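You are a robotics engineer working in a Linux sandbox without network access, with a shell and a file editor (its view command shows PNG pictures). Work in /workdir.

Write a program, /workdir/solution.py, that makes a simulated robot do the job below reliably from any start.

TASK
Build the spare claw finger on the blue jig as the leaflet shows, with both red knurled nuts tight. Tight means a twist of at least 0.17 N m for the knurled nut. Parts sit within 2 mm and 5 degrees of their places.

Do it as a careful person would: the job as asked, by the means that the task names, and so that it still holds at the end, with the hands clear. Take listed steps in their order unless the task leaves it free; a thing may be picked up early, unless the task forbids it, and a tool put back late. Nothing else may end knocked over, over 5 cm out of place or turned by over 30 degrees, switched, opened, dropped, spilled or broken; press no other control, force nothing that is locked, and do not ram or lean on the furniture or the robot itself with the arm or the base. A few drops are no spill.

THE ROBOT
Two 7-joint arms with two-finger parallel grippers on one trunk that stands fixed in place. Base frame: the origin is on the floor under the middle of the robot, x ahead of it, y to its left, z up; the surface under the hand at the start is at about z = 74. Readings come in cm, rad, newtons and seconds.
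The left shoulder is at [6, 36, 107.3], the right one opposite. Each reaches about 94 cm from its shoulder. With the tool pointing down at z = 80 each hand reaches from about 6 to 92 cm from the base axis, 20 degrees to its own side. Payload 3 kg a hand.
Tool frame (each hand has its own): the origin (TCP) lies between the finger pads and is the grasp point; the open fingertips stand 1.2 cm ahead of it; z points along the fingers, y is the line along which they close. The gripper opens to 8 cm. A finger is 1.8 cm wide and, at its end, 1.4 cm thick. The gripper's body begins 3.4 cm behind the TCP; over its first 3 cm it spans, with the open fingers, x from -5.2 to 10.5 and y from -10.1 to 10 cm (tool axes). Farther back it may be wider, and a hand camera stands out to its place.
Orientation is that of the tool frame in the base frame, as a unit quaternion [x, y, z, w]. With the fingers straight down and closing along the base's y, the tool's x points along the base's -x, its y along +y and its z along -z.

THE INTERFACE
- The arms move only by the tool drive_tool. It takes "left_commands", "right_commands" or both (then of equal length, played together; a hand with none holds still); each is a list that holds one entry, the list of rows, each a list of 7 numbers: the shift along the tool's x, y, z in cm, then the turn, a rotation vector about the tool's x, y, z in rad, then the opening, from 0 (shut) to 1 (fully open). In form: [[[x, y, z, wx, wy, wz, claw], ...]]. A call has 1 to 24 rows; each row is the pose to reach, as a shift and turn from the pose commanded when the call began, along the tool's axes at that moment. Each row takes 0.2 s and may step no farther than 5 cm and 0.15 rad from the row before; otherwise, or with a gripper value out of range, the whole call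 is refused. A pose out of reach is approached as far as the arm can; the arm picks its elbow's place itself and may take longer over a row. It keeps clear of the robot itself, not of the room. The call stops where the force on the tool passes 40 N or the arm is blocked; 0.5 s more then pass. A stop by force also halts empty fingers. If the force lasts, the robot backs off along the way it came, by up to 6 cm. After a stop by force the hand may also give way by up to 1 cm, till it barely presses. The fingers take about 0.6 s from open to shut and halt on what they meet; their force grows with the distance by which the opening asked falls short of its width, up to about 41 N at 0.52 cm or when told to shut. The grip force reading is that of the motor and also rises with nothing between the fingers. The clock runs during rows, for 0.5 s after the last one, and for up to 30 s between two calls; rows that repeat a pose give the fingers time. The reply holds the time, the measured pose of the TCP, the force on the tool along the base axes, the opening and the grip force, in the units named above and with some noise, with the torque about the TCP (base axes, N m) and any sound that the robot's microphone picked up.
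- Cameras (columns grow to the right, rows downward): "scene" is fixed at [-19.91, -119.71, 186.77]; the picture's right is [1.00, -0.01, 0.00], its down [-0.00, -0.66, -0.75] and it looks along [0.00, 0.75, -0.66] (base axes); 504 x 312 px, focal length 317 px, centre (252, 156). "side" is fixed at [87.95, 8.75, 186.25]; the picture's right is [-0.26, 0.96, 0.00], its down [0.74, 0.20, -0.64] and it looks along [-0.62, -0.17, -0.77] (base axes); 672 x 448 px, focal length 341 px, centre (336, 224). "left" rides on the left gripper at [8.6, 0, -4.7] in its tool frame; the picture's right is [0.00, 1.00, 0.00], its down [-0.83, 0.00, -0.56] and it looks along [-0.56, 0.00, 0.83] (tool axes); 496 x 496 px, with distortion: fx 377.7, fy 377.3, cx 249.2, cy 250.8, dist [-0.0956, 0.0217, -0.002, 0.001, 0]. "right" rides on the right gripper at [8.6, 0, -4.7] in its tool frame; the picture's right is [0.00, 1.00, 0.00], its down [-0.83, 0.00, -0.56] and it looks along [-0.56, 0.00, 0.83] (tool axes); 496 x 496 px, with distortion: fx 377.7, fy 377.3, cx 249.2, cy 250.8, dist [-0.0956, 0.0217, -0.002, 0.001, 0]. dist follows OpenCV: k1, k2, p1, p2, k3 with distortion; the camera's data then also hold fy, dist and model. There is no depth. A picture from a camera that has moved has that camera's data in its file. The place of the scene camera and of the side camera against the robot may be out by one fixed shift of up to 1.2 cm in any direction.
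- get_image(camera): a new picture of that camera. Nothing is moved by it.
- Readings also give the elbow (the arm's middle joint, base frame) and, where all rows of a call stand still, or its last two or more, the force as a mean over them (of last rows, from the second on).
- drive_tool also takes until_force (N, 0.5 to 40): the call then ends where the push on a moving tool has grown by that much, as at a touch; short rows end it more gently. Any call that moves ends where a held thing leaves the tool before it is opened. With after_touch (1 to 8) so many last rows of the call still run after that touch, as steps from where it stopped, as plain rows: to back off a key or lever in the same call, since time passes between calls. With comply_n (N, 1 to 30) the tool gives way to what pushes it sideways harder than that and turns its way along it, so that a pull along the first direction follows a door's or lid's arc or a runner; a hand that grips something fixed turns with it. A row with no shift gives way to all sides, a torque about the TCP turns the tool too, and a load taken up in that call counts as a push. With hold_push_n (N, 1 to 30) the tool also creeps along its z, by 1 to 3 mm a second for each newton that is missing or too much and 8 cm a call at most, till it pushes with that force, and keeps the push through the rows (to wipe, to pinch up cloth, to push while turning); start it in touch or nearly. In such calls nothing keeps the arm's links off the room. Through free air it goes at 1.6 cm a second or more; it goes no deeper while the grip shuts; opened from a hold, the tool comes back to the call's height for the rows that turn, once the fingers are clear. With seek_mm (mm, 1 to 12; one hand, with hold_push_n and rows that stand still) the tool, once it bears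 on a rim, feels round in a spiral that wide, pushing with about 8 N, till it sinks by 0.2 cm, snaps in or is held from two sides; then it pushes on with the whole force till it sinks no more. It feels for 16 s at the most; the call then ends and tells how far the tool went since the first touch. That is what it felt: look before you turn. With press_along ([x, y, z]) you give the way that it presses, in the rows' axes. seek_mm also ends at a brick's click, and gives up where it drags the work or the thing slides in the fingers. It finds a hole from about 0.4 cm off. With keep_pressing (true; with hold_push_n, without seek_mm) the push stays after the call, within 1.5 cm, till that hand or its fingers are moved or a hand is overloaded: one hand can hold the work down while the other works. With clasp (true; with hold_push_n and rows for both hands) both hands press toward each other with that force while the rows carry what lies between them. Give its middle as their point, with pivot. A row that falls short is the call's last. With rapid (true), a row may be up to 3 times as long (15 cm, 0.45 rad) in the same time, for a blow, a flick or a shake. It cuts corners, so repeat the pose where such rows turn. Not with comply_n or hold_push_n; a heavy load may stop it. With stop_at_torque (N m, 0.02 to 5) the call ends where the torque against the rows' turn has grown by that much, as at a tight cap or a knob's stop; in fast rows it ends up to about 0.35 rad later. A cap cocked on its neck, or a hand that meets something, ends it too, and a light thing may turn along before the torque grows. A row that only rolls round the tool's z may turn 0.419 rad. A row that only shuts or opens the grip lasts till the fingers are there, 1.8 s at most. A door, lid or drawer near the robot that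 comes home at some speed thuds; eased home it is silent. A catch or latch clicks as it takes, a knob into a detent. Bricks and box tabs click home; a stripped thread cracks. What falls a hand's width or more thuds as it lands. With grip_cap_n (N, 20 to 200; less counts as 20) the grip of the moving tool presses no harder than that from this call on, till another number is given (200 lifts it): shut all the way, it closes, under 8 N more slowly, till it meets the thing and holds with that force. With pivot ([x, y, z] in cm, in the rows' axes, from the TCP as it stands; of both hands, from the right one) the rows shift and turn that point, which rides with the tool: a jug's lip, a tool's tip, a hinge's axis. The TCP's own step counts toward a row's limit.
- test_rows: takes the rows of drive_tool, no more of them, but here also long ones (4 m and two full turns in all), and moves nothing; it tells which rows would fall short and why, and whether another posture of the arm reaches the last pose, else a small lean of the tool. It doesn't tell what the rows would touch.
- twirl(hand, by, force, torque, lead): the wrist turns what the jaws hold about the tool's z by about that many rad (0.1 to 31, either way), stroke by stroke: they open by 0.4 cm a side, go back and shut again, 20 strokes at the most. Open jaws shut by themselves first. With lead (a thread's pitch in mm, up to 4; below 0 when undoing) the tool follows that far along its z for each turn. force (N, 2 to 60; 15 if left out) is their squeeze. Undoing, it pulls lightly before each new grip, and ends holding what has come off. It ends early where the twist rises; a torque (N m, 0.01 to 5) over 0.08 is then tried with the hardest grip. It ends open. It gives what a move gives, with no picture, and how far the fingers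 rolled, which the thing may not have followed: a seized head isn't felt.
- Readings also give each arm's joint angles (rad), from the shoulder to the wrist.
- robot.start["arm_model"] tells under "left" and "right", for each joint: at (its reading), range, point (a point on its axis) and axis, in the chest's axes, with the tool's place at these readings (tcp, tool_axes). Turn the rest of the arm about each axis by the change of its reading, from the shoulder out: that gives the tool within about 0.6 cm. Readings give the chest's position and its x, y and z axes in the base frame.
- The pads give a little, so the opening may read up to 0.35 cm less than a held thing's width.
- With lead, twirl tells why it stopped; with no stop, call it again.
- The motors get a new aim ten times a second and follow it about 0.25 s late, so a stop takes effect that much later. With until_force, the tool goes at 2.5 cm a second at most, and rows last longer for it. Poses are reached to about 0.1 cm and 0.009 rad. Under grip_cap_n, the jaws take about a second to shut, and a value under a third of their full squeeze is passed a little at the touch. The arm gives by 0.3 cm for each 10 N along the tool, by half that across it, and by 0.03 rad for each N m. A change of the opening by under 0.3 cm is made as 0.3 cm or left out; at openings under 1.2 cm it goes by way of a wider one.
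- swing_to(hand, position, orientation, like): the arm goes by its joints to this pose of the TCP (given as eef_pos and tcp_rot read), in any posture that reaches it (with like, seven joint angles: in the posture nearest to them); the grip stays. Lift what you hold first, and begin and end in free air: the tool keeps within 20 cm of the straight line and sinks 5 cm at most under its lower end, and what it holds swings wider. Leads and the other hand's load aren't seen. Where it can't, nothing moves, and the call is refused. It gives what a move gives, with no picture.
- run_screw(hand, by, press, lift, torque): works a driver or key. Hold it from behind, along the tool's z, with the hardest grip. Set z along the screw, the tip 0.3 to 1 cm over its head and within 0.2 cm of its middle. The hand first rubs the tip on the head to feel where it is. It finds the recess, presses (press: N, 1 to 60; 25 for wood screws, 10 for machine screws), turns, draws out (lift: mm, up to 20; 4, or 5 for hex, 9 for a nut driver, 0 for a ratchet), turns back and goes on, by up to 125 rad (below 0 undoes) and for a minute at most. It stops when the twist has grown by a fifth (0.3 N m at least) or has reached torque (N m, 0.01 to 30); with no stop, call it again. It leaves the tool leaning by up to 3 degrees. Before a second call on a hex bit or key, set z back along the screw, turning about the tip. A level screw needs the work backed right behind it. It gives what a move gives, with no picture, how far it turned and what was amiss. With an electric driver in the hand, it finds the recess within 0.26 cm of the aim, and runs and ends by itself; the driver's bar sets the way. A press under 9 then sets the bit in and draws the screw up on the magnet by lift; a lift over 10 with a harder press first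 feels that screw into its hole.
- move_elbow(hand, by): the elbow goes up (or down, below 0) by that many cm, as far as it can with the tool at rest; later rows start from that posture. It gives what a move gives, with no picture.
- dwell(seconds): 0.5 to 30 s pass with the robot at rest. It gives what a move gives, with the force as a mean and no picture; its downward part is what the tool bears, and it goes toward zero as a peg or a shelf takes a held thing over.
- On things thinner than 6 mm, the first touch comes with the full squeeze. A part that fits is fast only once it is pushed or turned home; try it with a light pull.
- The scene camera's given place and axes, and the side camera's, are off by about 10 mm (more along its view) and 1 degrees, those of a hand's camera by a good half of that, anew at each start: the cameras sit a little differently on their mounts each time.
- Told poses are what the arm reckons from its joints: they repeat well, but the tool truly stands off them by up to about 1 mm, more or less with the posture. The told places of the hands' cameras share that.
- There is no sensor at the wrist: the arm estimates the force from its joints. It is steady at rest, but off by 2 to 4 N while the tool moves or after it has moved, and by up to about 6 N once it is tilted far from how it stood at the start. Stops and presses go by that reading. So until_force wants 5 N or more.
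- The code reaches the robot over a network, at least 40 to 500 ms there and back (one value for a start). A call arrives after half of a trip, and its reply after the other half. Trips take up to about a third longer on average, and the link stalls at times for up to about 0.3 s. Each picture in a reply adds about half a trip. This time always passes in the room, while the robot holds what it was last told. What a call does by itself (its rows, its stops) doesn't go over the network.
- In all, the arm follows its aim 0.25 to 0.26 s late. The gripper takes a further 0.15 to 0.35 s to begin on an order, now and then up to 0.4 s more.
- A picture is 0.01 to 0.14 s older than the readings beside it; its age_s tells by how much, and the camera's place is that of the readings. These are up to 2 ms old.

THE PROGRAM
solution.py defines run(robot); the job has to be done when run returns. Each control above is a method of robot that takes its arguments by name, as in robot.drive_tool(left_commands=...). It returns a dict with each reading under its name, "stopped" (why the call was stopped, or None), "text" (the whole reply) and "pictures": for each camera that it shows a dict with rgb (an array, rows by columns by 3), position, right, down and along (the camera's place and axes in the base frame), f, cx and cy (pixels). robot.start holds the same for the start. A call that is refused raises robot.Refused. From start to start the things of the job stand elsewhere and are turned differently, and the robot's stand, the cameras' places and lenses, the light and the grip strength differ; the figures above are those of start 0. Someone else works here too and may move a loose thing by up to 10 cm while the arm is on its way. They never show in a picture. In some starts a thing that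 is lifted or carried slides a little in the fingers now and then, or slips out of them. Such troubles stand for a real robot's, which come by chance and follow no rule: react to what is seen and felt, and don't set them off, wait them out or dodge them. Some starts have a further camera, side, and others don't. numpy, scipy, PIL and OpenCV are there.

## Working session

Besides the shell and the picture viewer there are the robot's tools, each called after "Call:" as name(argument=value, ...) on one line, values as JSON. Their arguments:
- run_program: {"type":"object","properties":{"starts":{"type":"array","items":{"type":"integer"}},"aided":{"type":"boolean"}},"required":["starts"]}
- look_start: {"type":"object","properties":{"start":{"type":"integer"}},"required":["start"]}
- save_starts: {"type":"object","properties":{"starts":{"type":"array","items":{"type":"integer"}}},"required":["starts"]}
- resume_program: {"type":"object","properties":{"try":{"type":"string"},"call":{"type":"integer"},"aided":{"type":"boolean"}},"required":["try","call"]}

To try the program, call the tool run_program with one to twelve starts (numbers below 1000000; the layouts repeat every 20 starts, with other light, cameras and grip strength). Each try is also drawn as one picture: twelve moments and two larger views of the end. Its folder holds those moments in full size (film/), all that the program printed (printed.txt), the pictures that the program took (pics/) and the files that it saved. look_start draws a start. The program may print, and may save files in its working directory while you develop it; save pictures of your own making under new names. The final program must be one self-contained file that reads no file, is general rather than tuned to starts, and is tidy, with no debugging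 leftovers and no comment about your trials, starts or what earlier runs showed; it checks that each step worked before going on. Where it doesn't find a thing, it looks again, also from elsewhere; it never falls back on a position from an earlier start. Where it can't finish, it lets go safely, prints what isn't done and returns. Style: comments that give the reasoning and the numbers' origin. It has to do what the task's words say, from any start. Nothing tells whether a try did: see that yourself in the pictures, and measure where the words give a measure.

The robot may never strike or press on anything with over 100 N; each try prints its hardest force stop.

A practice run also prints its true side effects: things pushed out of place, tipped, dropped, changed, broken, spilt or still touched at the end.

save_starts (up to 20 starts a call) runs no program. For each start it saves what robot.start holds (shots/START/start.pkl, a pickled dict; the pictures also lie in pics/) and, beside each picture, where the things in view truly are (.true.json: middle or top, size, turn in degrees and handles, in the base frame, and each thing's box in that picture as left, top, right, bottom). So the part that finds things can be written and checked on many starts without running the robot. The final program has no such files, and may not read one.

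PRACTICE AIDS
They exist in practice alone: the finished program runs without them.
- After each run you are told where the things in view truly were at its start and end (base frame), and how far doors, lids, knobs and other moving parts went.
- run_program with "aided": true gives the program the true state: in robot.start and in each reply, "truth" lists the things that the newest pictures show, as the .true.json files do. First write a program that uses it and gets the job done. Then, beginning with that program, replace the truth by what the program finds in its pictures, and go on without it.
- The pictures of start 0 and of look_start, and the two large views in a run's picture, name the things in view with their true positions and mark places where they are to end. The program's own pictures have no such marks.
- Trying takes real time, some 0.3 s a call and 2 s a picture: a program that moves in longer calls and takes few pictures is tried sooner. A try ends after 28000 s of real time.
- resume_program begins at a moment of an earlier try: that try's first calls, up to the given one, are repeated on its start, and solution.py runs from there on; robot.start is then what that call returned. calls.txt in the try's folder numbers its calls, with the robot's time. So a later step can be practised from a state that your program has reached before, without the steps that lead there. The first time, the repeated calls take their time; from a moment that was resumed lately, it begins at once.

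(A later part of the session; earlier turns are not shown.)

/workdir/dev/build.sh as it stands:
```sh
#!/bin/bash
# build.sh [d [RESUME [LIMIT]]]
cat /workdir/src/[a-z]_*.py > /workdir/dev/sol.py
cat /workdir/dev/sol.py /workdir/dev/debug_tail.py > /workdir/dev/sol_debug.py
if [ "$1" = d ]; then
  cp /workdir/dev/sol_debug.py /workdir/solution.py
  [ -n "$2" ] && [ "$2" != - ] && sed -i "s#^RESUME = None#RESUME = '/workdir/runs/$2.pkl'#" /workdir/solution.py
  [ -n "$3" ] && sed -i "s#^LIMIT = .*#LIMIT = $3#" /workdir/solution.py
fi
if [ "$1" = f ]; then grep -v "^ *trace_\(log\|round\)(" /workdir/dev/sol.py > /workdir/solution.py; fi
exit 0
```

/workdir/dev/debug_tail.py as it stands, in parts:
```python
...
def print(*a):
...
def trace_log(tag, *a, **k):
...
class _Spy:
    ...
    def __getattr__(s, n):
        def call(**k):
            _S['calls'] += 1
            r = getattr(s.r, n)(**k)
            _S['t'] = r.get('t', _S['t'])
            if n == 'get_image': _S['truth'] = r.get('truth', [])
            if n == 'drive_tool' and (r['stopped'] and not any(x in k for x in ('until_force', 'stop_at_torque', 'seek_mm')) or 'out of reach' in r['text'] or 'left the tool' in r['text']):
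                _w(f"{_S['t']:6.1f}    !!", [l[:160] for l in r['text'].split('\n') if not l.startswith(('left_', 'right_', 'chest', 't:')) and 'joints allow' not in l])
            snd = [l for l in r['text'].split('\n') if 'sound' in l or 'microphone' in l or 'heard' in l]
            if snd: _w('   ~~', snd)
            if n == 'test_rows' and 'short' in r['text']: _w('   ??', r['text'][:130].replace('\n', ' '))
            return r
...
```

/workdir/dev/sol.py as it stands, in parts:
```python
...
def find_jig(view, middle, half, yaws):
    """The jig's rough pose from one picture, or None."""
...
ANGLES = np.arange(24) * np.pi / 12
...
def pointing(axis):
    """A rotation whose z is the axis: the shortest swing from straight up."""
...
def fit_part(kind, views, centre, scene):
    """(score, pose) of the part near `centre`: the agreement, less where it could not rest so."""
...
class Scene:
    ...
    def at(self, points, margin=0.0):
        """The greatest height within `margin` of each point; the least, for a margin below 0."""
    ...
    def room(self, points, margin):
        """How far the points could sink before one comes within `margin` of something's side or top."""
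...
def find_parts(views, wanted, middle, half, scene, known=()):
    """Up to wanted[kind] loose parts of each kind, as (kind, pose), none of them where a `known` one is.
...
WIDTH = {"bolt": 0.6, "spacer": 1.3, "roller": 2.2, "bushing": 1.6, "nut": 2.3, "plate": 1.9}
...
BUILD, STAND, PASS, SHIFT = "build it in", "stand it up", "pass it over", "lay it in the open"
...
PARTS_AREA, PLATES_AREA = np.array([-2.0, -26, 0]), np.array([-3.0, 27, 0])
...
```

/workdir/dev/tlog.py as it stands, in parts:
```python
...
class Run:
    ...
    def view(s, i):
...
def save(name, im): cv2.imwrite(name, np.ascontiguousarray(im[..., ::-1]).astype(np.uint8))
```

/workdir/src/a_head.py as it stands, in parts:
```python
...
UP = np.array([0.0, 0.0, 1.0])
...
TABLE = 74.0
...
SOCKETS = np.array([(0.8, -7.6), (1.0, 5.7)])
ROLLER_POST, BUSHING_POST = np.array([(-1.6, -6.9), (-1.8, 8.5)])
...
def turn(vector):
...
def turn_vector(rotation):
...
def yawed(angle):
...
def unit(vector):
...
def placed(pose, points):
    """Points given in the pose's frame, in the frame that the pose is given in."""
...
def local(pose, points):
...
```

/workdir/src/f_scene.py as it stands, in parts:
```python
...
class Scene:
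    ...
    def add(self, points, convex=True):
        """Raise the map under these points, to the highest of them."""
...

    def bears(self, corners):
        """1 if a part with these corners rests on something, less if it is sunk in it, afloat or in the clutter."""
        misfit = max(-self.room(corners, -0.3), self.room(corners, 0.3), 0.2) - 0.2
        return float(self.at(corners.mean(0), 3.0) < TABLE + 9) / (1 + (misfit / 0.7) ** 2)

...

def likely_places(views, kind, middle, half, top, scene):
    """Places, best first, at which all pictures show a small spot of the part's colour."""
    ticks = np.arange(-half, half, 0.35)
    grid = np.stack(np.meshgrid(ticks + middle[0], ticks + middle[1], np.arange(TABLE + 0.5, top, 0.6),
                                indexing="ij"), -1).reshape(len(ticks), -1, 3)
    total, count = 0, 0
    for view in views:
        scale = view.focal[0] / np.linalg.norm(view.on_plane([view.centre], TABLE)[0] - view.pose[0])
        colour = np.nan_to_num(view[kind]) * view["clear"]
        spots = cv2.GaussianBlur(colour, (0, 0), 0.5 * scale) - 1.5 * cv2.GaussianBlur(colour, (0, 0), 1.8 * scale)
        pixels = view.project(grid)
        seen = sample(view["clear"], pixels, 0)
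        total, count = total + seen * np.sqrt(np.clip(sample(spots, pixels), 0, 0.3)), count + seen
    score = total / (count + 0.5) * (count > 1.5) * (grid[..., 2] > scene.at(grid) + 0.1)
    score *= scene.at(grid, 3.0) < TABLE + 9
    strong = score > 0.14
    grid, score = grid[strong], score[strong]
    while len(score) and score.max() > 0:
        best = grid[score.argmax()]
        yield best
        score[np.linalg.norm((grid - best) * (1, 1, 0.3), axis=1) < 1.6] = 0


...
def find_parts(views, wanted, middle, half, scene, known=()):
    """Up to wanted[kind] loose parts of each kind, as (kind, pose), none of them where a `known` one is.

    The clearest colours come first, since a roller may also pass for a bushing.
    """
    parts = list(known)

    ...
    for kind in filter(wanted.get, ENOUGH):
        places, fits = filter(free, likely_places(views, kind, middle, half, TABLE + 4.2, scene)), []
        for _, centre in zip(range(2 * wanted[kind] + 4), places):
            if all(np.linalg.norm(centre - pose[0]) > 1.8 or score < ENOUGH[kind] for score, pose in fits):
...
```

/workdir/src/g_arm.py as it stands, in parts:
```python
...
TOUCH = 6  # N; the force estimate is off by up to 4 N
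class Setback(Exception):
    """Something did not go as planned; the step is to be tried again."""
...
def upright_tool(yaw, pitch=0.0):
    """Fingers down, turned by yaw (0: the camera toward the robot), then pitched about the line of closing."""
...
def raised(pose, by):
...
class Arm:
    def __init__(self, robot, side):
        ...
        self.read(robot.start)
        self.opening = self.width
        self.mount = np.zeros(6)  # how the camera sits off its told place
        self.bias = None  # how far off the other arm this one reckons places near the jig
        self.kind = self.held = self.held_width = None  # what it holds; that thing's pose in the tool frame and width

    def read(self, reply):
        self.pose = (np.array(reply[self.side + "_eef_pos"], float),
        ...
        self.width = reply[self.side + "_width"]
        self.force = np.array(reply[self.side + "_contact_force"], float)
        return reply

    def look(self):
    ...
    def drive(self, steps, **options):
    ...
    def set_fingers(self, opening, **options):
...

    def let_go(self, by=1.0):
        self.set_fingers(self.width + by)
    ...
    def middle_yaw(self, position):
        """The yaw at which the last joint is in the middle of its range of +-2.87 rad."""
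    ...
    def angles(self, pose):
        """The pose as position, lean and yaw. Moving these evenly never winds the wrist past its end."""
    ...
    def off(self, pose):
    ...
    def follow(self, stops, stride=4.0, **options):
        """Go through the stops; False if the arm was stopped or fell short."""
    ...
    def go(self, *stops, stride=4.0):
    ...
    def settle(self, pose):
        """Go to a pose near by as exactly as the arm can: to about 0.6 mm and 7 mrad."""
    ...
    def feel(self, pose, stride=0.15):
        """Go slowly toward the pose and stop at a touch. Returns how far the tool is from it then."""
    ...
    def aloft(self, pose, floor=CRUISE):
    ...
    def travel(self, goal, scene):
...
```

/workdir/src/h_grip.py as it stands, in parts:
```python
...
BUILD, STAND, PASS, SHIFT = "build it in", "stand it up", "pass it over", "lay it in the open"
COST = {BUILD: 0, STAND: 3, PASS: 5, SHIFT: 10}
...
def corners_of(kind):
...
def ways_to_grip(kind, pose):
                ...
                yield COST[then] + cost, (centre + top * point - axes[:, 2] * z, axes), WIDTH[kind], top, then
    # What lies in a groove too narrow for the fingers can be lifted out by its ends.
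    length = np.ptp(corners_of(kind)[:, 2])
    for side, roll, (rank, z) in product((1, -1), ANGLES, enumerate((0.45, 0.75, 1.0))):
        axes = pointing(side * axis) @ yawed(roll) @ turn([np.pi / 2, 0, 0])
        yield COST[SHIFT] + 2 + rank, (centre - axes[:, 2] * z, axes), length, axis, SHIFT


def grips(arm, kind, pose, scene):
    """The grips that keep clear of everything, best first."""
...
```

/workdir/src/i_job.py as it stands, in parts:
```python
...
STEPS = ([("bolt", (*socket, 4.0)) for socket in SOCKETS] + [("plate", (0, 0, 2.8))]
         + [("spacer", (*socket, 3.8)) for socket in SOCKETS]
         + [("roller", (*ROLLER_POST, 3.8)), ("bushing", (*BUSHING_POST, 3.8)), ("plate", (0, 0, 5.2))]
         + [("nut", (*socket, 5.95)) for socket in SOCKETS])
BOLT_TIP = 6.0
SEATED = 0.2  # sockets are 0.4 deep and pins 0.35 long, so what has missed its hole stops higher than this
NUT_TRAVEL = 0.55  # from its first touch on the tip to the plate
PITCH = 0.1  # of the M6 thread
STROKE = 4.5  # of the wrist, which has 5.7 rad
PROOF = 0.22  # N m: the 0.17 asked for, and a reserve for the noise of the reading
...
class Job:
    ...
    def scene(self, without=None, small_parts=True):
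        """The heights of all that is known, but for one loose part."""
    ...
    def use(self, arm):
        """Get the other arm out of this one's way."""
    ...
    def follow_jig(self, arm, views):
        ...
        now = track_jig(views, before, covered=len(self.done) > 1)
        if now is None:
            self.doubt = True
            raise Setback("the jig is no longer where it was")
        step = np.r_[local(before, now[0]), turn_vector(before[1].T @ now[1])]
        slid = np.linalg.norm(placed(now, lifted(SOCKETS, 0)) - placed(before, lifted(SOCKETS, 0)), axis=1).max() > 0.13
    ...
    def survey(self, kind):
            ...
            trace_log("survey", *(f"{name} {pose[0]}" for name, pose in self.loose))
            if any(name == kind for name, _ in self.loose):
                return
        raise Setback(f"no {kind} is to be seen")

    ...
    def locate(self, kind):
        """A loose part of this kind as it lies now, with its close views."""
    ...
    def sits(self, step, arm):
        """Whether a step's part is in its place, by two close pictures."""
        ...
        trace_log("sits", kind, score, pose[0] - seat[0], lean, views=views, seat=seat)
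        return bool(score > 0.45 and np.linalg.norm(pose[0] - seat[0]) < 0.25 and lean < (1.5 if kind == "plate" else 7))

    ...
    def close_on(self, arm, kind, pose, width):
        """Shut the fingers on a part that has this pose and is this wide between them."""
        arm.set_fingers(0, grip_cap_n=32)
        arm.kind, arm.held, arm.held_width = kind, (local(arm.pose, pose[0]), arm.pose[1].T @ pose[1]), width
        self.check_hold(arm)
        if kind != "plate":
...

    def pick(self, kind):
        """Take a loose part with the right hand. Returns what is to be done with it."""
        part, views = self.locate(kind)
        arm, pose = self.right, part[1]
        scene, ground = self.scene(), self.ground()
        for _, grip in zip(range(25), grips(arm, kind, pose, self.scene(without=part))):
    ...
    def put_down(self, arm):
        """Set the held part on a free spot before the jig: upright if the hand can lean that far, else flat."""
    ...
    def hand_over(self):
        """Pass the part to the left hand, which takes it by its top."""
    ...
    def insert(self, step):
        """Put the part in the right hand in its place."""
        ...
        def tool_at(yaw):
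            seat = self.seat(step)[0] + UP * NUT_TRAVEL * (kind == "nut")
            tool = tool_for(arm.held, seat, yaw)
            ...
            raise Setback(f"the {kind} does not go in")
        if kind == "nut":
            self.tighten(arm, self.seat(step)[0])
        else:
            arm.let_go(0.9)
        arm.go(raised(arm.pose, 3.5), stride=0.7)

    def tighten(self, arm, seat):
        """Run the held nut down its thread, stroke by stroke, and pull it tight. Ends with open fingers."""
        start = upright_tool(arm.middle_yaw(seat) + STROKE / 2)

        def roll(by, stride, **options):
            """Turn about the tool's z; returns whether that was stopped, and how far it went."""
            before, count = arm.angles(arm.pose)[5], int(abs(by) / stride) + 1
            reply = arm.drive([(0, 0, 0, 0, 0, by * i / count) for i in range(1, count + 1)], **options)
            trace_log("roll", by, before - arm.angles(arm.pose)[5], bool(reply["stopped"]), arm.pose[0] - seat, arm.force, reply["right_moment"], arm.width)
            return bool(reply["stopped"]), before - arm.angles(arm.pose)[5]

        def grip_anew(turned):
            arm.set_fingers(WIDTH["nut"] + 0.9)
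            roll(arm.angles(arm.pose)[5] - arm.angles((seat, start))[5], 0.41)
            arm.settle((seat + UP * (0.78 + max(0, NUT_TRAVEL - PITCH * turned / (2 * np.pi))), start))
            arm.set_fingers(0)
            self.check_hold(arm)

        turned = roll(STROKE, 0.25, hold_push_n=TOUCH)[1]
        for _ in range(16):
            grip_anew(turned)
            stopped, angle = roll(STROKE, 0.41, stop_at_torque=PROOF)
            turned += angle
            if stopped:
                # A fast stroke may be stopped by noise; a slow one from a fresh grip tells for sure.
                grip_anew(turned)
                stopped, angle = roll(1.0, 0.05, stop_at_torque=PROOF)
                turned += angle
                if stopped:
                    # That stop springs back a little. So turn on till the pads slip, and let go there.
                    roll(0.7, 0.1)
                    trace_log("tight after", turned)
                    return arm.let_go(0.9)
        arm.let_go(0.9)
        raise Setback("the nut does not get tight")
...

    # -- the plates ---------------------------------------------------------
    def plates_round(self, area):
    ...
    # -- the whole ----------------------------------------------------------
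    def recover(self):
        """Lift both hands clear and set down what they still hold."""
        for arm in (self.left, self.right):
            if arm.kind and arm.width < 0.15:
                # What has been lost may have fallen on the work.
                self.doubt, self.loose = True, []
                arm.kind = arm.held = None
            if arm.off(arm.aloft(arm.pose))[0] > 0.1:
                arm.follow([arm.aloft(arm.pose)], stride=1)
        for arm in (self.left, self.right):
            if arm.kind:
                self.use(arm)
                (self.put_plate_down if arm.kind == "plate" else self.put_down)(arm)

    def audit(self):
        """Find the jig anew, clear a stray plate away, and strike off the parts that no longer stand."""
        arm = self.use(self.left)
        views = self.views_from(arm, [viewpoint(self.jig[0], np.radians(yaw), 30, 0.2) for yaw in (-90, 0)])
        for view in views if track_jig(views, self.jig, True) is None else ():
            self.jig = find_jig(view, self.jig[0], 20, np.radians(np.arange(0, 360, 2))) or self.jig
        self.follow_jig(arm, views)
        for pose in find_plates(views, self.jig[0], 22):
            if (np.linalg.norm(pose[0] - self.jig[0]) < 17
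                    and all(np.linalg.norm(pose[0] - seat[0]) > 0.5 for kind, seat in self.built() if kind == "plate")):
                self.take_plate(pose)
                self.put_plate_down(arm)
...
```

View /workdir/dev/a.png

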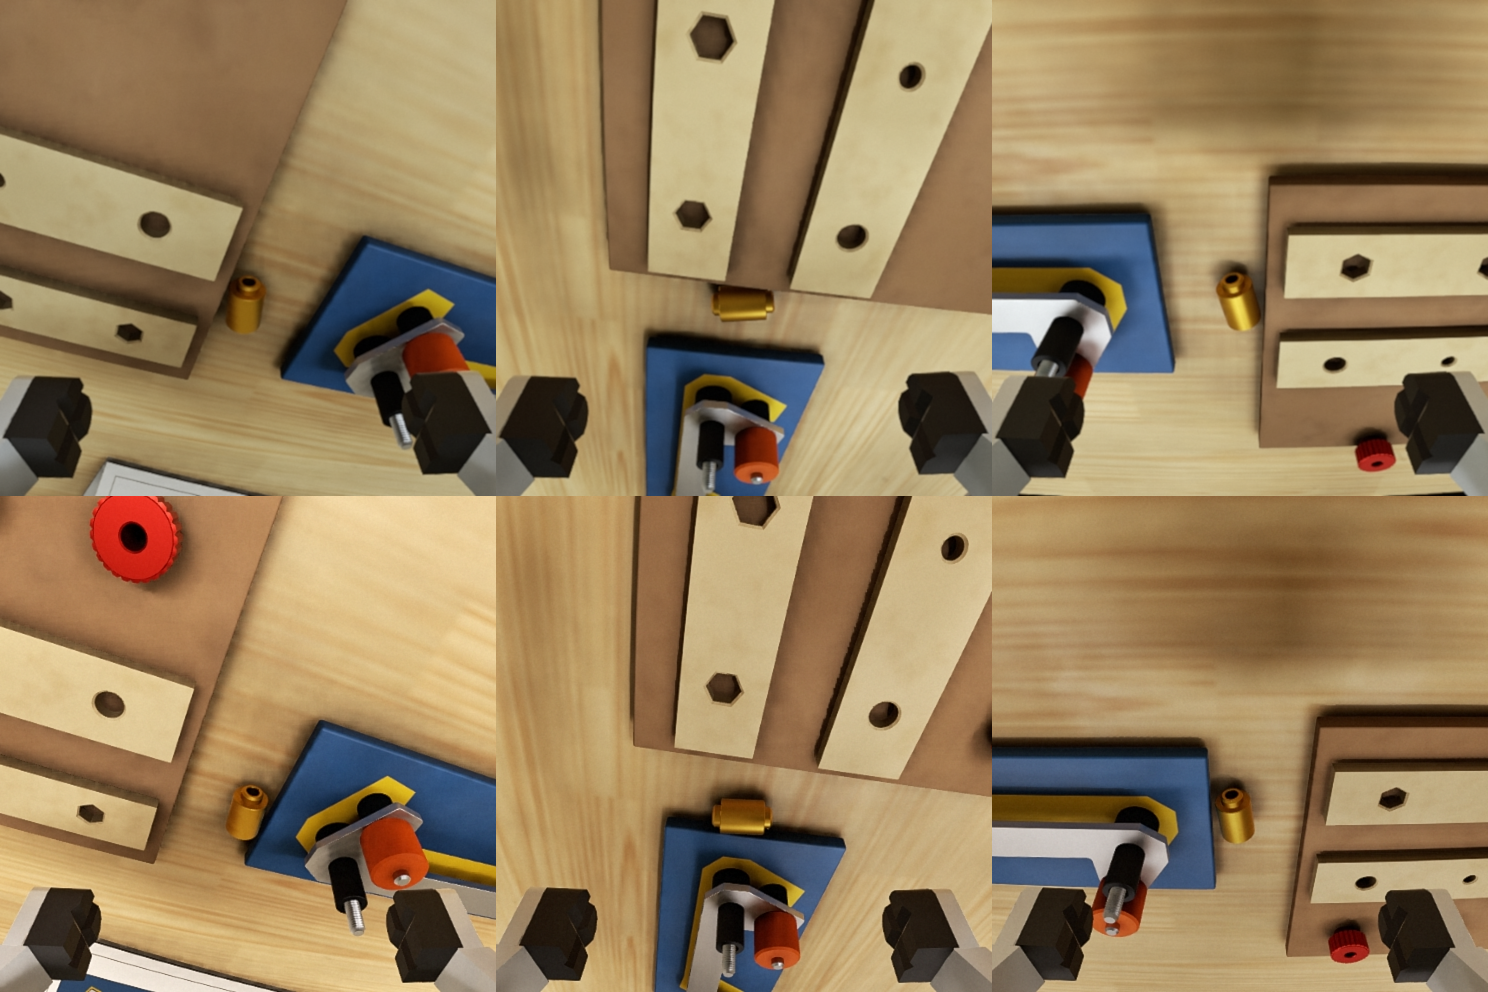

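```bash
cd /workdir/runs; grep -v "roll:" 022_start33/log.txt | sed -n '/ 1[3-9][0-9]\.[0-9] == /,/ 3[0-9][0-9]\.[0-9] == /p' | cut -c1-210 | head -50; echo; grep -v "roll:" 022_start34/log.txt | grep -B6 -A14 -m1 "no longer where" | cut -c1-200
```

```text
 147.4 == call 115 done [0, 1]
 161.4 plate: 0.93 [59.48 36.38 76.61] z[ 0. -0.  1.] x3 
 163.2 plate: 0.93 [59.5  36.36 76.58] z[ 0. -0.  1.] x3 
 166.7 at grip: 0.05 [-0.02  0.05 -0.02] 
 172.0    !! ['stopped in row 6 (left hand): the held thing left the tool; the commanded pose is now the measured one']
 172.0 Setback: the left hand did not get where it was sent
 172.0 == call 135 done [0, 1]
 178.7 jig: [-0.02 -0.02] 0.15 False 
 190.4 jig: [0.07 0.02] -0.06 False 
 190.4 sits: bolt 0.57 [0.06 0.02 0.01] 0.99 | TRUE [ 0.02 -0.03  0.01] y-33 t0
 196.1 jig: [-0.06 -0.03] -0.06 False 
 196.1 sits: bolt 0.58 [-0.02 -0.    0.04] 1.27 | TRUE [ 0.01 -0.02  0.01] y-146 t0
 196.1 == call 155 done [0, 1]
 201.2 plate: 0.91 [51.11 35.9  76.65] z[ 0. -0.  1.] x4 
 203.0 plate: 0.91 [51.14 35.85 76.58] z[ 0. -0.  1.] x3 
 207.0 at grip: 0.05 [-0.01  0.05  0.01] 
 213.0 inspect: plate [0.69] [ 0.52 -1.25 -0.09] [-0.02  0.01  0.15] [1.22 0.52 0.16] | TRUE [-0.04  0.03  0.08] y-90 t0
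 224.9 touch: [ 0.02 -0.03 -0.13] [-3.5  0.5  4.9] 
 232.7 jig: [-0.02 -0.01] 0.14 False 
 232.7 sits: plate 0.77 [0.04 0.02 0.  ] 0.31 | TRUE [ 0.01 -0.07 -0.  ] y-90 t0
 232.7 == call 185 done [0, 1, 2]
 246.0 survey: nut [ 41.62 -17.21  75.89] nut [47.17 -7.55 74.87] roller [ 53.2  -16.    76.22] bushing [53.87 -9.86 76.45] spacer [ 44.99 -27.97  75.04] spacer [ 49.   -29.2   75.01] 
 261.9 locate: spacer 0.73 [ 45.   -27.94  75.  ] z[-0.  0.  1.] x-5 | TRUE [ 0.   -0.06  0.  ] y6 t0
 261.9 grip: build it in 2.60 [ 45.   -27.94  75.6 ] z[ 0. -0. -1.] x-90 
 266.9 last look: 0.67 [0.01 0.01 0.  ] 
 272.1 at grip: 0.09 [ 0.04  0.02 -0.08] 
 279.1 inspect: spacer [0.92 0.95 0.95] [0.02 0.   0.56] [-0. -0.  0.] [ 0. -0. -0.] | TRUE [ 0.04  0.07 -0.06] y96 t1
 279.1 jig: [-0.04  0.03] -0.11 False 
 287.9 touch: [ 0.    0.01 -0.04] [ 0.  -2.   2.2] 
 297.3 jig: [ 0.02 -0.01] -0.03 False 
 297.3 sits: spacer 0.65 [0.1  0.02 0.02] 4.16 | TRUE [ 0.02 -0.02  0.01] y96 t0
 297.3 == call 231 done [0, 1, 2, 3]
 308.5 locate: spacer 0.81 [ 49.   -29.18  75.  ] z[-0. -0.  1.] x-3 | TRUE [-0.   -0.02  0.  ] y25 t0
 308.5 grip: build it in 2.60 [ 49.   -29.18  75.6 ] z[ 0.  0. -1.] x-72 
 313.5 last look: 0.69 [0.   0.02 0.  ] 
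 317.6 at grip: 0.05 [0.03 0.02 0.03] 
 324.4 inspect: spacer [0.9  0.92 0.93] [-0.01  0.    0.61] [-0. -0. -0.] [-0. -0.  0.] | TRUE [-0.01  0.   -0.06] y97 t0
 324.4 jig: [-0.02  0.  ] -0.05 False 
 333.2 touch: [ 0.07  0.01 -0.02] [ 1.5 -1.6  1.5] 
 341.7 jig: [0.04 0.  ] -0.02 False 
 341.7 sits: spacer 0.61 [ 0.03 -0.02 -0.03] 3.55 | TRUE [ 0.04 -0.02  0.01] y97 t0
 341.7 == call 262 done [0, 1, 2, 3, 4]

 579.3 == call 407 done [0, 1, 2, 3, 4, 5, 6, 7, 8]
 590.8 locate: nut 0.91 [ 47.06 -20.32  75.83] z[-0.  0.  1.] x4 | TRUE [ 0.04  0.02 -0.03] y-145 t0
 590.8 grip: build it in 3.60 [ 47.06 -20.32  76.63] z[ 0. -0. -1.] x-3 
 598.5 last look: 0.80 [-0.02  0.01  0.  ] 
 603.0 at grip: 0.07 [ 0.06  0.01 -0.03] 
 609.7 inspect: nut [0.94 0.94 0.96] [0.03 0.   0.79] [-0. -0. -0.] [ 0.  0. -0.] | TRUE [0.05 0.03 0.01] y-102 t1
 609.7 Setback: the jig is no longer where it was
 609.7 == call 427 done [0, 1, 2, 3, 4, 5, 6, 7, 8]
 613.5 inspect: nut [0.91 0.95 0.95] [ 0.03 -0.    0.79] [-0.   -0.   -0.05] [-0. -0. -0.] | TRUE [ 0.02  0.03 -0.02] y-141 t1
 618.7 put down: [  0. 180.] [0.01 0.03 0.03] 
 632.2 jig: [-0.01 -0.01] 0.17 False 
 642.6 jig: [0.03 0.02] -0.10 False 
 642.6 sits: nut 0.89 [0.03 0.02 0.01] 1.83 | TRUE [ 0.04 -0.02 -0.03] y85 t0
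 642.6 == call 451 done [0, 1, 2, 3, 4, 5, 6, 7, 8]
 652.0 locate: nut 0.89 [41.46  5.05 74.73] z[-0.  0.  1.] x2 | TRUE [ 0.04 -0.05 -0.03] y-142 t0
 652.0 grip: build it in 3.60 [41.46  5.05 75.53] z[ 0. -0. -1.] x11 
 660.3 last look: 0.88 [-0. -0.  0.] 
 664.8 at grip: 0.09 [-0.06 -0.01  0.06] 
 670.9 inspect: nut [0.93 0.93 0.95] [0.06 0.   0.86] [-0. -0. -0.] [-0.  0.  0.] | TRUE [0.04 0.05 0.  ] y-114 t1
 670.9 Setback: the jig is no longer where it was
 670.9 == call 471 done [0, 1, 2, 3, 4, 5, 6, 7, 8]
```

```bash
cd /workdir/src; python3 - <<'EOF'
import re
def sub(f, a, b, n=1):
    s = open(f).read(); assert s.count(a) >= 1, (f, a); open(f, 'w').write(s.replace(a, b) if n == 0 else s.replace(a, b, n))

sub('g_arm.py', "        self.opening = self.width\n", "        self.opening = 8.0\n")
sub('g_arm.py', """        self.force = np.array(reply[self.side + "_contact_force"], float)
""", """        self.force = np.array(reply[self.side + "_contact_force"], float)
        self.twist = reply[self.side + "_moment"][2]
""")
sub('h_grip.py', """    for side, roll, (rank, z) in product((1, -1), ANGLES, enumerate((0.45, 0.75, 1.0))):
        axes = pointing(side * axis) @ yawed(roll) @ turn([np.pi / 2, 0, 0])
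        yield COST[SHIFT] + 2 + rank, (centre - axes[:, 2] * z, axes), length, axis, SHIFT
""", """    for side, roll in product((1, -1), ANGLES):
        axes = pointing(side * axis) @ yawed(roll) @ turn([np.pi / 2, 0, 0])
        for x, z in product((0, -0.6, 0.6), (0.45, 0.75, 1.0)):
            yield COST[SHIFT] + abs(x) + 4 * z, (centre - axes @ (x, 0, z), axes), length, axis, SHIFT
""")
sub('h_grip.py', "    # What lies in a groove too narrow for the fingers can be lifted out by its ends.\n",
    "    # What lies along an edge or in a groove can be lifted out by its ends, with the pads off its axis if need be.\n")

# jig tracking is never fatal
sub('i_job.py', """        if now is None:
            self.doubt = True
            raise Setback("the jig is no longer where it was")
""", """        if now is None:
            return
""")
EOF
cat > /workdir/dev/tmc.py <<'EOF'
# Monte Carlo: parts lying at random places; how often is there no grip?
from tlog import *
import time
from multiprocessing import Pool
rng = np.random.default_rng(int(sys.argv[1]) if len(sys.argv) > 1 else 0)
r = Run('022_start32')
def case(seed):
    rng = np.random.default_rng(seed)
    job = r.job(243)
    kind, done = [('bolt', 1), ('spacer', 4), ('roller', 5), ('bushing', 6), ('nut', 8)][seed % 5]
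    job.done = set(range(done)); job.loose = []
    ground = job.ground()
    for _ in range(1000):
        xy = job.jig[0][:2] + rng.uniform((-10, -28), (8, 12))
        a = rng.uniform(0, 2*np.pi); ax = np.array([np.cos(a), np.sin(a), 0.05 if kind == 'bolt' else 0]); ax[2] *= -1
        ax = unit(ax)
        if kind == 'nut': ax = [UP, -UP, -UP, unit(ax - 0.5*UP)][rng.integers(4)]
        pose = (np.r_[xy, 90], pointing(ax))
        pts = placed(pose, corners_of(kind))
        pose = raised(pose, -ground.room(pts, 0.0))
        pts = placed(pose, corners_of(kind))
        low = pts[:, 2].min()
        # rests on one level
        if abs(low - ground.at(pose[0])) < 0.05 and ground.at(pose[0], -0.3) == ground.at(pose[0]): break
    t = time.time()
    g = next(grips(job.right, kind, pose, job.scene()), None)
    return kind, local(job.jig, pose[0]), ax, g and g.then, time.time() - t
if __name__ == '__main__':
    res = Pool(4).map(case, range(400))
    print(Counter((k, t) for k, _, _, t, _ in res), max(x[-1] for x in res))
    for x in res:
        if x[3] is None: print(x[:3])
EOF
cd /workdir/dev; ./build.sh; nproc; time python3 tmc.py
```

```text
2
Counter({('roller', 'pass it over'): 55, ('bushing', 'pass it over'): 53, ('spacer', 'pass it over'): 50, ('nut', 'pass it over'): 45, ('bolt', 'pass it over'): 37, ('bolt', 'lay it in the open'): 35, ('spacer', 'lay it in the open'): 24, ('bushing', 'lay it in the open'): 24, ('nut', 'build it in'): 19, ('roller', 'lay it in the open'): 15, ('nut', None): 10, ('roller', 'stand it up'): 9, ('bolt', None): 8, ('nut', 'lay it in the open'): 6, ('spacer', None): 6, ('bushing', None): 3, ('roller', None): 1}) 3.5603952407836914
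('bushing', array([  1.06, -27.89,   1.95]), array([ 0.85, -0.53, -0.  ]))
('bushing', array([-6.25,  5.83,  0.78]), array([ 0.63,  0.77, -0.  ]))
('nut', array([-5.69,  3.55,  0.72]), array([-0., -0., -1.]))
('spacer', array([  7.7 , -26.38,   0.66]), array([ 0.72,  0.7 , -0.  ]))
('bolt', array([ 6.75, -7.5 ,  0.48]), array([-0.23, -0.97, -0.05]))
('bolt', array([  7.78, -19.06,   0.53]), array([ 0.4 ,  0.92, -0.05]))
('bolt', array([ 2.02, -3.14,  1.57]), array([-0.27, -0.96, -0.05]))
('bolt', array([-6.24,  7.22,  0.47]), array([-0.42, -0.91, -0.05]))
('spacer', array([  4.42, -12.83,   0.63]), array([-0.89,  0.45, -0.  ]))
('nut', array([5.76, 7.87, 0.71]), array([-0., -0., -1.]))
('nut', array([ -8.68, -13.78,   1.35]), array([-0.6 ,  0.67, -0.45]))
('nut', array([-1.42,  2.49,  1.81]), array([-0., -0., -1.]))
('spacer', array([  2.54, -13.36,   0.63]), array([-0.61, -0.79, -0.  ]))
('nut', array([ 3.8 , -3.19,  2.42]), array([-0.59, -0.67, -0.45]))
('bolt', array([  6.52, -14.78,   0.46]), array([ 0.06, -1.  , -0.05]))
('bolt', array([-2.47, -7.19,  1.55]), array([ 0.92,  0.4 , -0.05]))
('bolt', array([ 0.47, -4.11,  1.59]), array([-0.53, -0.84, -0.05]))
('nut', array([-3.17, -8.93,  2.43]), array([-0.51,  0.73, -0.45]))
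('spacer', array([-2.31,  2.9 ,  1.69]), array([ 0.87,  0.49, -0.  ]))
('roller', array([-2.47, -3.43,  2.19]), array([ 1.  ,  0.05, -0.  ]))
('bushing', array([  3.21, -13.42,   0.82]), array([ 0.87, -0.5 , -0.  ]))
('nut', array([  2.82, -12.7 ,   0.75]), array([-0., -0., -1.]))
('nut', array([-1.69,  0.5 ,  2.41]), array([ 0.81, -0.38, -0.45]))
('spacer', array([ 1.  , -8.2 ,  3.45]), array([-0.99,  0.17, -0.  ]))
('bolt', array([2.  , 1.35, 1.54]), array([-0.18, -0.98, -0.05]))
('nut', array([-1.99, -3.01,  1.82]), array([-0., -0., -1.]))
('spacer', array([-1.47, -0.93,  1.69]), array([ 0.82,  0.57, -0.  ]))
('nut', array([ 3.41, -2.06,  1.82]), array([-0., -0., -1.]))
real	3m53.020s
user	7m19.564s
sys	0m7.931s
```

```bash
cd /workdir/src; python3 - <<'EOF'
def sub(f, a, b, n=1):
    s = open(f).read(); assert s.count(a) >= 1, (f, a); open(f, 'w').write(s.replace(a, b) if n == 0 else s.replace(a, b, n))
def between(f, a, b, new):
    s = open(f).read(); i = s.index(a); j = s.index(b, i); open(f, 'w').write(s[:i] + new + s[j:])

sub('g_arm.py', """    def let_go(self, by=1.0):""", '''    def rest(self):
        """Readings as a mean over a second."""
        self.read(self.robot.dwell(seconds=1.0))

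    def roll(self, by, stride, **options):
        """Turn about the tool's z. Returns how far it turned."""
        before, count = self.angles(self.pose)[5], int(abs(by) / stride) + 1
        self.drive([(0, 0, 0, 0, 0, by * i / count) for i in range(1, count + 1)], **options)
        return before - self.angles(self.pose)[5]

    def let_go(self, by=1.0):''')

between('i_job.py', "        if kind == \"nut\":\n            self.tighten(arm", "    # -- the plates", '''        if kind == "nut":
            self.tighten(step, NUT_TRAVEL)
        else:
            arm.let_go(0.9)

    def nut_grip(self, step, high):
        """The tool pose for a stroke on a nut that is so high over its seat: deep on the knurl, the wrist wound up."""
        seat = self.seat(step)[0]
        return seat + UP * (0.78 + max(0, high)), upright_tool(self.right.middle_yaw(seat) + STROKE / 2)

    def tighten(self, step, high):
        """Run the nut that the fingers are round down its thread and pull it tight. Ends with open fingers."""
        arm = self.right
        arm.kind = arm.held = None  # lifting it from now on would lift the whole work

        def released_twist():
            """The estimate of the twist is off by up to 0.3 N m, but stays so while the arm rests."""
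            a0 = arm.twist
            arm.rest()
            holding = arm.twist
            arm.set_fingers(WIDTH["nut"] + 0.9)
            a1 = arm.twist
            arm.rest()
            trace_log("release", high, angle, np.array([a0, holding, a1, arm.twist]), holding - arm.twist)
            return holding - arm.twist

        arm.set_fingers(0, grip_cap_n=SQUEEZE)
        angle = arm.roll(STROKE, 0.25, hold_push_n=TOUCH)
        for _ in range(18):
            high -= PITCH * angle / (2 * np.pi)
            if released_twist() > PROOF and high < -0.1:
                return
            grip = self.nut_grip(step, high)
            arm.roll(arm.angles(arm.pose)[5] - arm.angles(grip)[5], 0.41)
            arm.settle(grip)
            arm.set_fingers(0)
            if abs(arm.width - WIDTH["nut"]) > 0.4:
                raise Setback("the nut is not between the fingers")
            angle = arm.roll(STROKE - 0.6, 0.41, stop_at_torque=PROOF + 0.05)
            # A stop by torque springs back a little. So turn on slowly: on a tight nut, till the pads slip.
            angle += arm.roll(0.6, 0.1)
        raise Setback("the nut does not get tight")

    def build_part(self, step):
        """One round for a small part: it is built in, or brought into a state from which it can be."""
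        arm, kind = self.right, STEPS[step][0]
        part, views = self.locate(kind)
        under = [other for other in NUT_STEPS if np.linalg.norm((part[1][0] - self.seat(other)[0]) * (2, 2, 1)) < 0.9]
        if kind == "nut" and under:
            # It is on its thread already.
            step, high = under[0], part[1][0][2] - self.seat(under[0])[0][2]
            arm.opening = WIDTH["nut"] + 0.9
            arm.travel(raised(self.nut_grip(step, high), 2.5), self.scene())
            arm.feel(self.nut_grip(step, high), 0.25)
            self.loose = [other for other in self.loose if other is not part]
            self.tighten(step, high)
        else:
            then = self.pick(part, views)
            if then == PASS:
                self.hand_over()
            if then != BUILD:
                return self.put_down(self.left if then == PASS else arm)
            self.insert(step)
        arm.go(raised(arm.pose, 3.5), stride=0.7)
        if not self.sits(step, arm):
            self.doubt, self.loose = True, []
            raise Setback(f"the {kind} does not sit in its place")
        self.done.add(step)

''')
sub('i_job.py', '''    def pick(self, kind):
        """Take a loose part with the right hand. Returns what is to be done with it."""
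        part, views = self.locate(kind)
        arm, pose = self.right, part[1]
''', '''    def pick(self, part, views):
        """Take a loose part with the right hand. Returns what is to be done with it."""
        arm, (kind, pose) = self.right, part
''')
sub('i_job.py', "arm.set_fingers(0, grip_cap_n=32)", "arm.set_fingers(0, grip_cap_n=SQUEEZE)")
sub('i_job.py', "BOLT_TIP = 6.0\n", "NUT_STEPS = [step for step, (kind, _) in enumerate(STEPS) if kind == \"nut\"]\nBOLT_TIP = 6.0\nSQUEEZE = 32  # N; with it the pads slip on a nut's knurl at about 0.3 N m\n")
sub('i_job.py', "NUT_TRAVEL = 0.55", "NUT_TRAVEL = 0.6")
sub('i_job.py', "seat = self.seat(step)[0] + UP * NUT_TRAVEL * (kind == \"nut\")", "seat = self.seat(step)[0] + UP * (NUT_TRAVEL - 0.05) * (kind == \"nut\")")
sub('i_job.py', '''        return bool(score > 0.45 and np.linalg.norm(pose[0] - seat[0]) < 0.25 and lean < (1.5 if kind == "plate" else 7))''',
 '''        aside, high = np.linalg.norm((pose[0] - seat[0])[:2]), pose[0][2] - seat[0][2]
        return bool(score > 0.45 and aside < 0.25 and abs(high) < 0.17 and lean < (1.5 if kind == "plate" else 7))''')

between('i_job.py', "    def recover(self):", "    def audit(self):", '''    def recover(self):
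        """Lift both hands clear and set down what they still hold."""
        for arm in (self.left, self.right):
            if arm.kind:
                arm.rest()
                if arm.width < 0.15:
                    # What has been lost may have fallen on the work.
                    self.doubt, self.loose, self.plates = True, [], []
                    arm.let_go()
                elif arm.refusals > 1:
                    # It cannot be carried to its spot, so it is set down where it is.
                    self.doubt, self.loose, self.plates = True, [], []
                    arm.feel(raised(arm.pose, TABLE - arm.pose[0][2]), 0.4)
                    arm.let_go()
            elif arm.opening == 0:
                arm.let_go()
            if arm.off(arm.aloft(arm.pose))[0] > 0.1:
                arm.follow([arm.aloft(arm.pose)], stride=1)
        for arm in (self.left, self.right):
            if arm.kind:
                arm.refusals += 1
                self.use(arm)
                (self.put_plate_down if arm.kind == "plate" else self.put_down)(arm)

''')
sub('i_job.py', "        arm.kind, arm.held, arm.held_width = kind, (local(arm.pose, pose[0]), arm.pose[1].T @ pose[1]), width\n",
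 "        arm.kind, arm.held = kind, (local(arm.pose, pose[0]), arm.pose[1].T @ pose[1])\n        arm.held_width, arm.refusals = width, 0\n")
sub('g_arm.py', "        self.kind = self.held = self.held_width = None  # what it holds; that thing's pose in the tool frame and width\n",
 "        self.kind = self.held = self.held_width = None  # what it holds; that thing's pose in the tool frame and width\n        self.refusals = 0  # how often it has tried to get rid of that thing after a setback\n")
sub('i_job.py', "self.jig = find_jig(view, self.jig[0], 20, np.radians(np.arange(0, 360, 2))) or self.jig",
 "self.jig = find_jig(view, self.jig[0], 20, turn_vector(self.jig[1])[2] + np.radians(np.arange(-40, 40))) or self.jig")
sub('i_job.py', '''            if any(name == kind for name, _ in self.loose):
                return
        raise Setback(f"no {kind} is to be seen")''', '''            if len(self.loose) + len(self.done) + sum(step not in self.done for step in PLATE_STEPS) == len(STEPS):
                break
        if not any(name == kind for name, _ in self.loose):
            raise Setback(f"no {kind} is to be seen")''')
sub('i_job.py', "NUT_STEPS = [step for step, (kind, _) in enumerate(STEPS) if kind == \"nut\"]\n",
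 "PLATE_STEPS, NUT_STEPS = ([step for step, (kind, _) in enumerate(STEPS) if kind == name] for name in (\"plate\", \"nut\"))\n")

between('f_scene.py', "def likely_places(", "    total, count = 0, 0\n    for view in views:\n        scale", '''def likely_places(views, kind, middle, half, scene):
    """Places, best first, at which all pictures show a small spot of the part's colour."""
    ticks = np.arange(-half, half, 0.35)
    grid = np.stack(np.meshgrid(ticks + middle[0], ticks + middle[1], np.arange(0.5, 2.4, 0.6),
                                indexing="ij"), -1).reshape(len(ticks), -1, 3)
    grid[..., 2] += scene.at(grid)
''')
sub('f_scene.py', """    score = total / (count + 0.5) * (count > 1.5) * (grid[..., 2] > scene.at(grid) + 0.1)
    score *= scene.at(grid, 3.0) < TABLE + 9
""", """    score = total / (count + 0.5) * (count > 1.5) * (scene.at(grid, 3.0) < TABLE + 9)
""")
sub('f_scene.py', "likely_places(views, kind, middle, half, TABLE + 4.2, scene)", "likely_places(views, kind, middle, half, scene)")
EOF
cd ../dev; sed -i "s/            r = getattr(s.r, n)(\*\*k)/            try: r = getattr(s.r, n)(**k)\n            except s.r.Refused as e: _w('   XX refused', n, str(e)[:200]); raise/" debug_tail.py; grep -n "== call" ../runs/022_start36/log.txt | sed -n 10,20p;  grep -n "== call" ../runs/022_start28/log.txt | sed -n 10,20p; cat tsurvey2.py | head -40
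```

```text
57: 286.9 == call 226 done [0, 1, 2, 3, 4]
67: 353.4 == call 273 done [0, 1, 2, 3, 4]
77: 393.6 == call 306 done [0, 1, 2, 3, 4, 5]
86: 445.2 == call 342 done [0, 1, 2, 3, 4, 5]
96: 487.2 == call 376 done [0, 1, 2, 3, 4, 5, 6]
104: 517.8 == call 406 done [0, 1, 2, 3, 4, 5, 6, 7]
122: 600.5 == call 464 done [0, 1, 2, 3, 4, 5, 6, 7]
129: 623.2 == call 483 done [0, 1, 2, 3, 4, 5, 6, 7]
133: 627.2 == call 487 done [0, 1, 2, 3, 4, 5, 6, 7]
137: 632.1 == call 492 done [0, 1, 2, 3, 4, 5, 6, 7]
141: 636.7 == call 497 done [0, 1, 2, 3, 4, 5, 6, 7]
74: 411.2 == call 261 done [0, 1, 2, 3, 4, 5]
84: 460.6 == call 295 done [0, 1, 2, 3, 4, 5, 6]
92: 501.2 == call 323 done [0, 1, 2, 3, 4, 5, 6, 7]
99: 543.6 == call 350 done [0, 1, 2, 3, 4, 5, 6, 7]
117: 651.9 == call 413 done [0, 1, 2, 3, 4, 5, 6, 7, 8]
120: 665.2 == call 422 done [0, 1, 2, 3, 4, 5, 6, 7, 8]
130: 753.6 == call 472 done [0, 1, 2, 3, 4, 5, 6, 7, 8]
import pickle,numpy as np
np.set_printoptions(suppress=True,precision=2)
rs={**pickle.load(open('/tmp/rs0.pkl','rb')),**pickle.load(open('/tmp/rs1.pkl','rb'))}
for kind in('bolt','spacer','roller','bushing','nut'):
    E=np.array([[x[1],*x[2],x[3]-x[4]] for r in rs.values() for x in r[3] if x[0]==kind])
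    print(kind,len(E),'min',E[:,0].min().round(2),'median',np.median(E,0),'mad',1.5*np.median(abs(E-np.median(E,0)),0))
```

```bash
cd /workdir/dev; ./build.sh; cat > t2.py <<'EOF'
# first survey of each 022 run, redone offline
from tlog import *
from multiprocessing import Pool
import time
N = {'hex bolt':'bolt','black spacer':'spacer','pivot bushing':'bushing','grip roller':'roller','knurled nut':'nut'}
def case(run):
    r = Run(run)
    calls = sorted(int(f.split('_')[-1][:-4]) for f in glob.glob(r.dir + '/state_*.pkl'))
    job = r.job(calls[4]); job.done = set(); job.loose = []
    ids = [i for i, m in enumerate(r.meta) if m['call'] > calls[3]][:4]
    views = [r.view(i) for i in ids]
    truth = {}
    for v in views:
        for t in v.truth:
            if t['name'] in N: truth[t['name'], tuple(np.round(t['centre']))] = t
    posts = [("post", (placed(job.jig, (*post, 1.8)), None)) for post in (*SOCKETS, ROLLER_POST, BUSHING_POST)]
    t0 = time.time()
    found = find_parts(views, Counter(n for n, _ in STEPS), job.jig[0] + PARTS_AREA, 22, job.ground(), posts)
    errs = [(k, round(min(np.linalg.norm(p[0] - t['centre']) for t in truth.values() if N[t['name']] == k), 2)) for k, p in found]
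    return run, len(found), [(k, float(e)) for k, e in errs if e > 0.25], round(time.time() - t0, 1)
for x in Pool(2).map(case, [f'022_start{s}' for s in (26, 28, 29, 32, 33, 34, 36)]): print(x)
EOF
python3 t2.py
```

```text
('022_start26', 8, [('bolt', 0.29)], 8.7)
('022_start28', 8, [('nut', 0.3)], 5.6)
('022_start29', 8, [('bolt', 17.51)], 6.0)
('022_start32', 8, [], 6.5)
('022_start33', 8, [('roller', 0.37)], 4.6)
('022_start34', 8, [], 10.1)
('022_start36', 8, [], 7.6)
```

```bash
cd /workdir/dev; grep -m3 "survey\|locate" ../runs/022_start29/log.txt | cut -c1-420; cat > t3.py <<'EOF'
from tlog import *
import sol
r = Run('022_start29')
calls = sorted(int(f.split('_')[-1][:-4]) for f in glob.glob(r.dir + '/state_*.pkl'))
job = r.job(calls[4]); job.done = set(); job.loose = []
ids = [i for i, m in enumerate(r.meta) if m['call'] > calls[3]][:4]
views = [r.view(i) for i in ids]
print([(t['name'], t['centre']) for t in views[0].truth if 'bolt' in t['name']])
g = job.ground()
for _, c in zip(range(8), likely_places(views, 'bolt', job.jig[0] + PARTS_AREA, 22, g)):
    s, p = fit_part('bolt', views, c, g); print(c, round(s, 2), p[0], p[1][:, 2])
save('a.png', np.vstack([np.hstack([v.rgb for v in views[:2]]), np.hstack([v.rgb for v in views[2:]])]))
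EOF
python3 t3.py
```

```text
  49.3 survey: nut [ 65.37 -22.44  74.9 ] nut [65.74 -7.78 75.06] roller [ 49.22 -17.77  76.46] bushing [ 46.57 -22.6   76.39] spacer [ 50.97 -26.19  76.03] spacer [ 42.87 -24.41  74.99] bolt [ 58.96 -19.66  77.08] bolt [51.04 -7.88 75.96] 
  67.0 locate: bolt 0.58 [ 58.96 -19.68  77.1 ] z[ 0. -0.  1.] x11 | TRUE [ 0.04 -0.02 -0.  ] y103 t0
 135.0 locate: bolt 0.56 [51.04 -7.89 76.  ] z[-0. -0.  1.] x11 | TRUE [ 0.06 -0.01  0.  ] y-27 t0
[('hex bolt', [59.0, -19.7, 77.1]), ('hex bolt', [51.1, -7.9, 76.0]), ('bolt board', [55.5, -17.5, 75.1])]
[71.9  -9.13 76.3 ] 0.05 [71.95 -9.1  76.22] [ 0.71  0.7  -0.01]
[ 71.9  -15.78  76.3 ] 0.13 [ 72.29 -15.51  76.17] [ 0.54 -0.8   0.26]
[ 71.9  -10.88  76.3 ] 0.42 [ 72.02 -10.93  76.28] [ 0.12 -0.99 -0.01]
[71.9  -7.38 76.3 ] 0.44 [71.92 -7.91 76.3 ] [ 0.25 -0.96 -0.12]
[ 58.95 -19.63  75.6 ] 0.69 [ 58.96 -19.66  77.08] [-0.01 -0.01  1.  ]
[ 71.9  -12.63  76.3 ] 0.2 [ 72.08 -12.59  76.08] [ 0.54 -0.82  0.19]
[71.9  -2.48 76.3 ] 0.42 [71.88 -3.63 76.69] [ 0.33 -0.81 -0.48]
[71.9  -5.63 76.3 ] 0.4 [71.98 -6.25 76.36] [ 0.17 -0.97 -0.18]
```

View /workdir/dev/a.png

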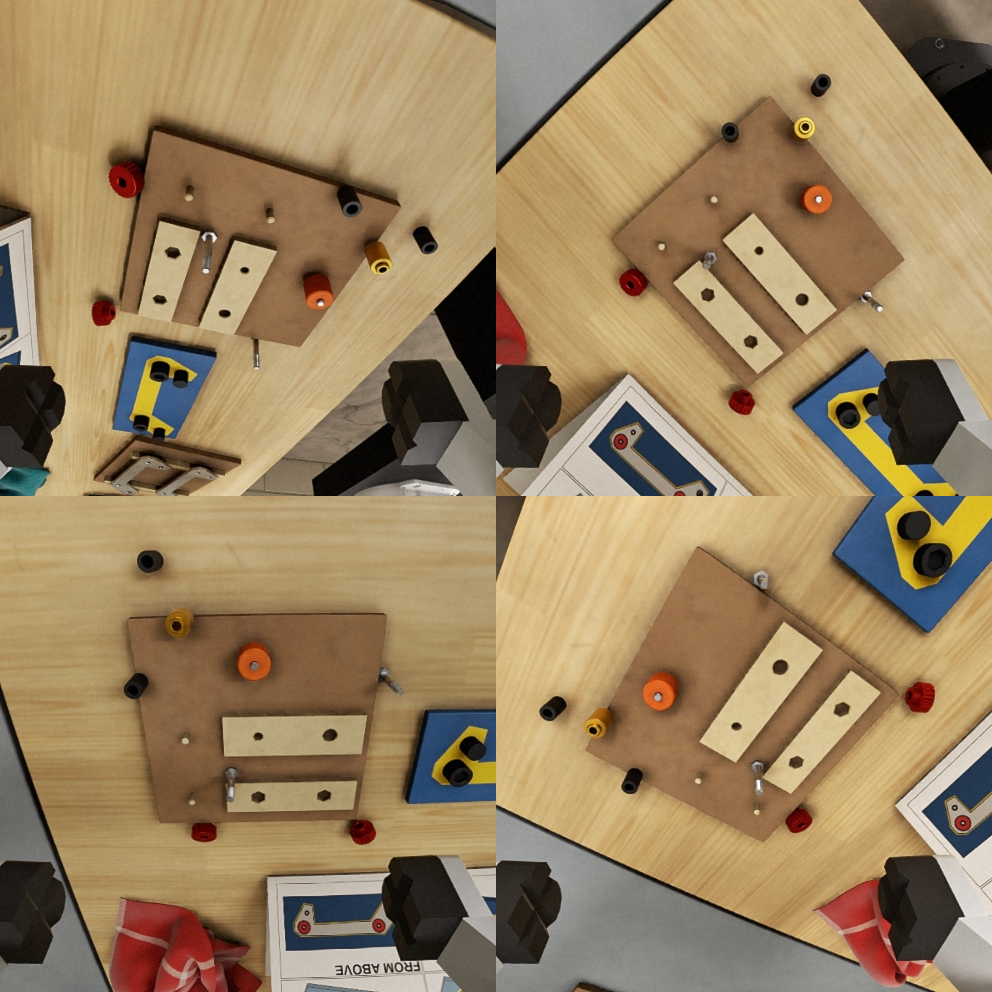

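```bash
cd /workdir/src; python3 - <<'EOF'
def sub(f, a, b, n=1):
    s = open(f).read(); assert s.count(a) >= 1, (f, a); open(f, 'w').write(s.replace(a, b) if n == 0 else s.replace(a, b, n))
sub('f_scene.py', '''        """1 if a part with these corners rests on something, less if it is sunk in it, afloat or in the clutter."""''', '''        """1 if a part with these corners rests on something, less if it is sunk in it or afloat, 0 at the clutter."""''')
sub('f_scene.py', "return float(self.at(corners.mean(0), 3.0) < TABLE + 9) / (1", "return float(self.open(corners.mean(0))) / (1")
sub('f_scene.py', "(count > 1.5) * (scene.at(grid, 3.0) < TABLE + 9)", "(count > 1.5) * scene.open(grid)")
sub('f_scene.py', "    def bears(self, corners):", '''    def open(self, points):
        """Whether these points are at least 1 cm from the clutter's foot; only the clutter is 9 cm high."""
        return self.at(points, 4.2) < TABLE + 9

    def bears(self, corners):''')
sub('f_scene.py', "range(2 * wanted[kind] + 4)", "range(2 * wanted[kind] + 6)")
EOF
cd ../dev; ./build.sh; python3 t3.py; python3 t2.py
```

```text
[('hex bolt', [59.0, -19.7, 77.1]), ('hex bolt', [51.1, -7.9, 76.0]), ('bolt board', [55.5, -17.5, 75.1])]
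[ 58.95 -19.63  75.6 ] 0.69 [ 58.96 -19.66  77.08] [-0.01 -0.01  1.  ]
[51.25 -7.73 76.3 ] 0.62 [51.03 -7.88 75.96] [0.02 0.01 1.  ]
[ 43.2  -24.53  76.3 ] 0.18 [ 43.07 -24.45  76.11] [0.07 0.05 1.  ]
[ 50.9  -26.28  77.4 ] 0.14 [ 50.9  -26.23  77.08] [-0.02  0.08  1.  ]
[ 35.15 -10.53  74.5 ] 0.37 [ 34.44 -10.51  74.37] [-0.58 -0.81 -0.04]
[ 35.5  -13.33  75.1 ] 0.33 [ 35.14 -13.21  75.96] [-0.02  0.01  1.  ]
[ 49.5  -38.53  74.5 ] 0.41 [ 49.8  -38.46  74.65] [1.   0.02 0.03]
[ 36.2  -14.73  76.3 ] 0.19 [ 36.01 -14.71  76.67] [ 0.06 -0.03  1.  ]
('022_start26', 8, [('bolt', 0.29)], 9.3)
('022_start28', 8, [('nut', 0.3)], 8.1)
('022_start29', 8, [], 6.0)
('022_start32', 8, [], 6.0)
('022_start33', 8, [('roller', 0.37)], 6.3)
('022_start34', 8, [], 10.0)
('022_start36', 8, [], 6.8)
```

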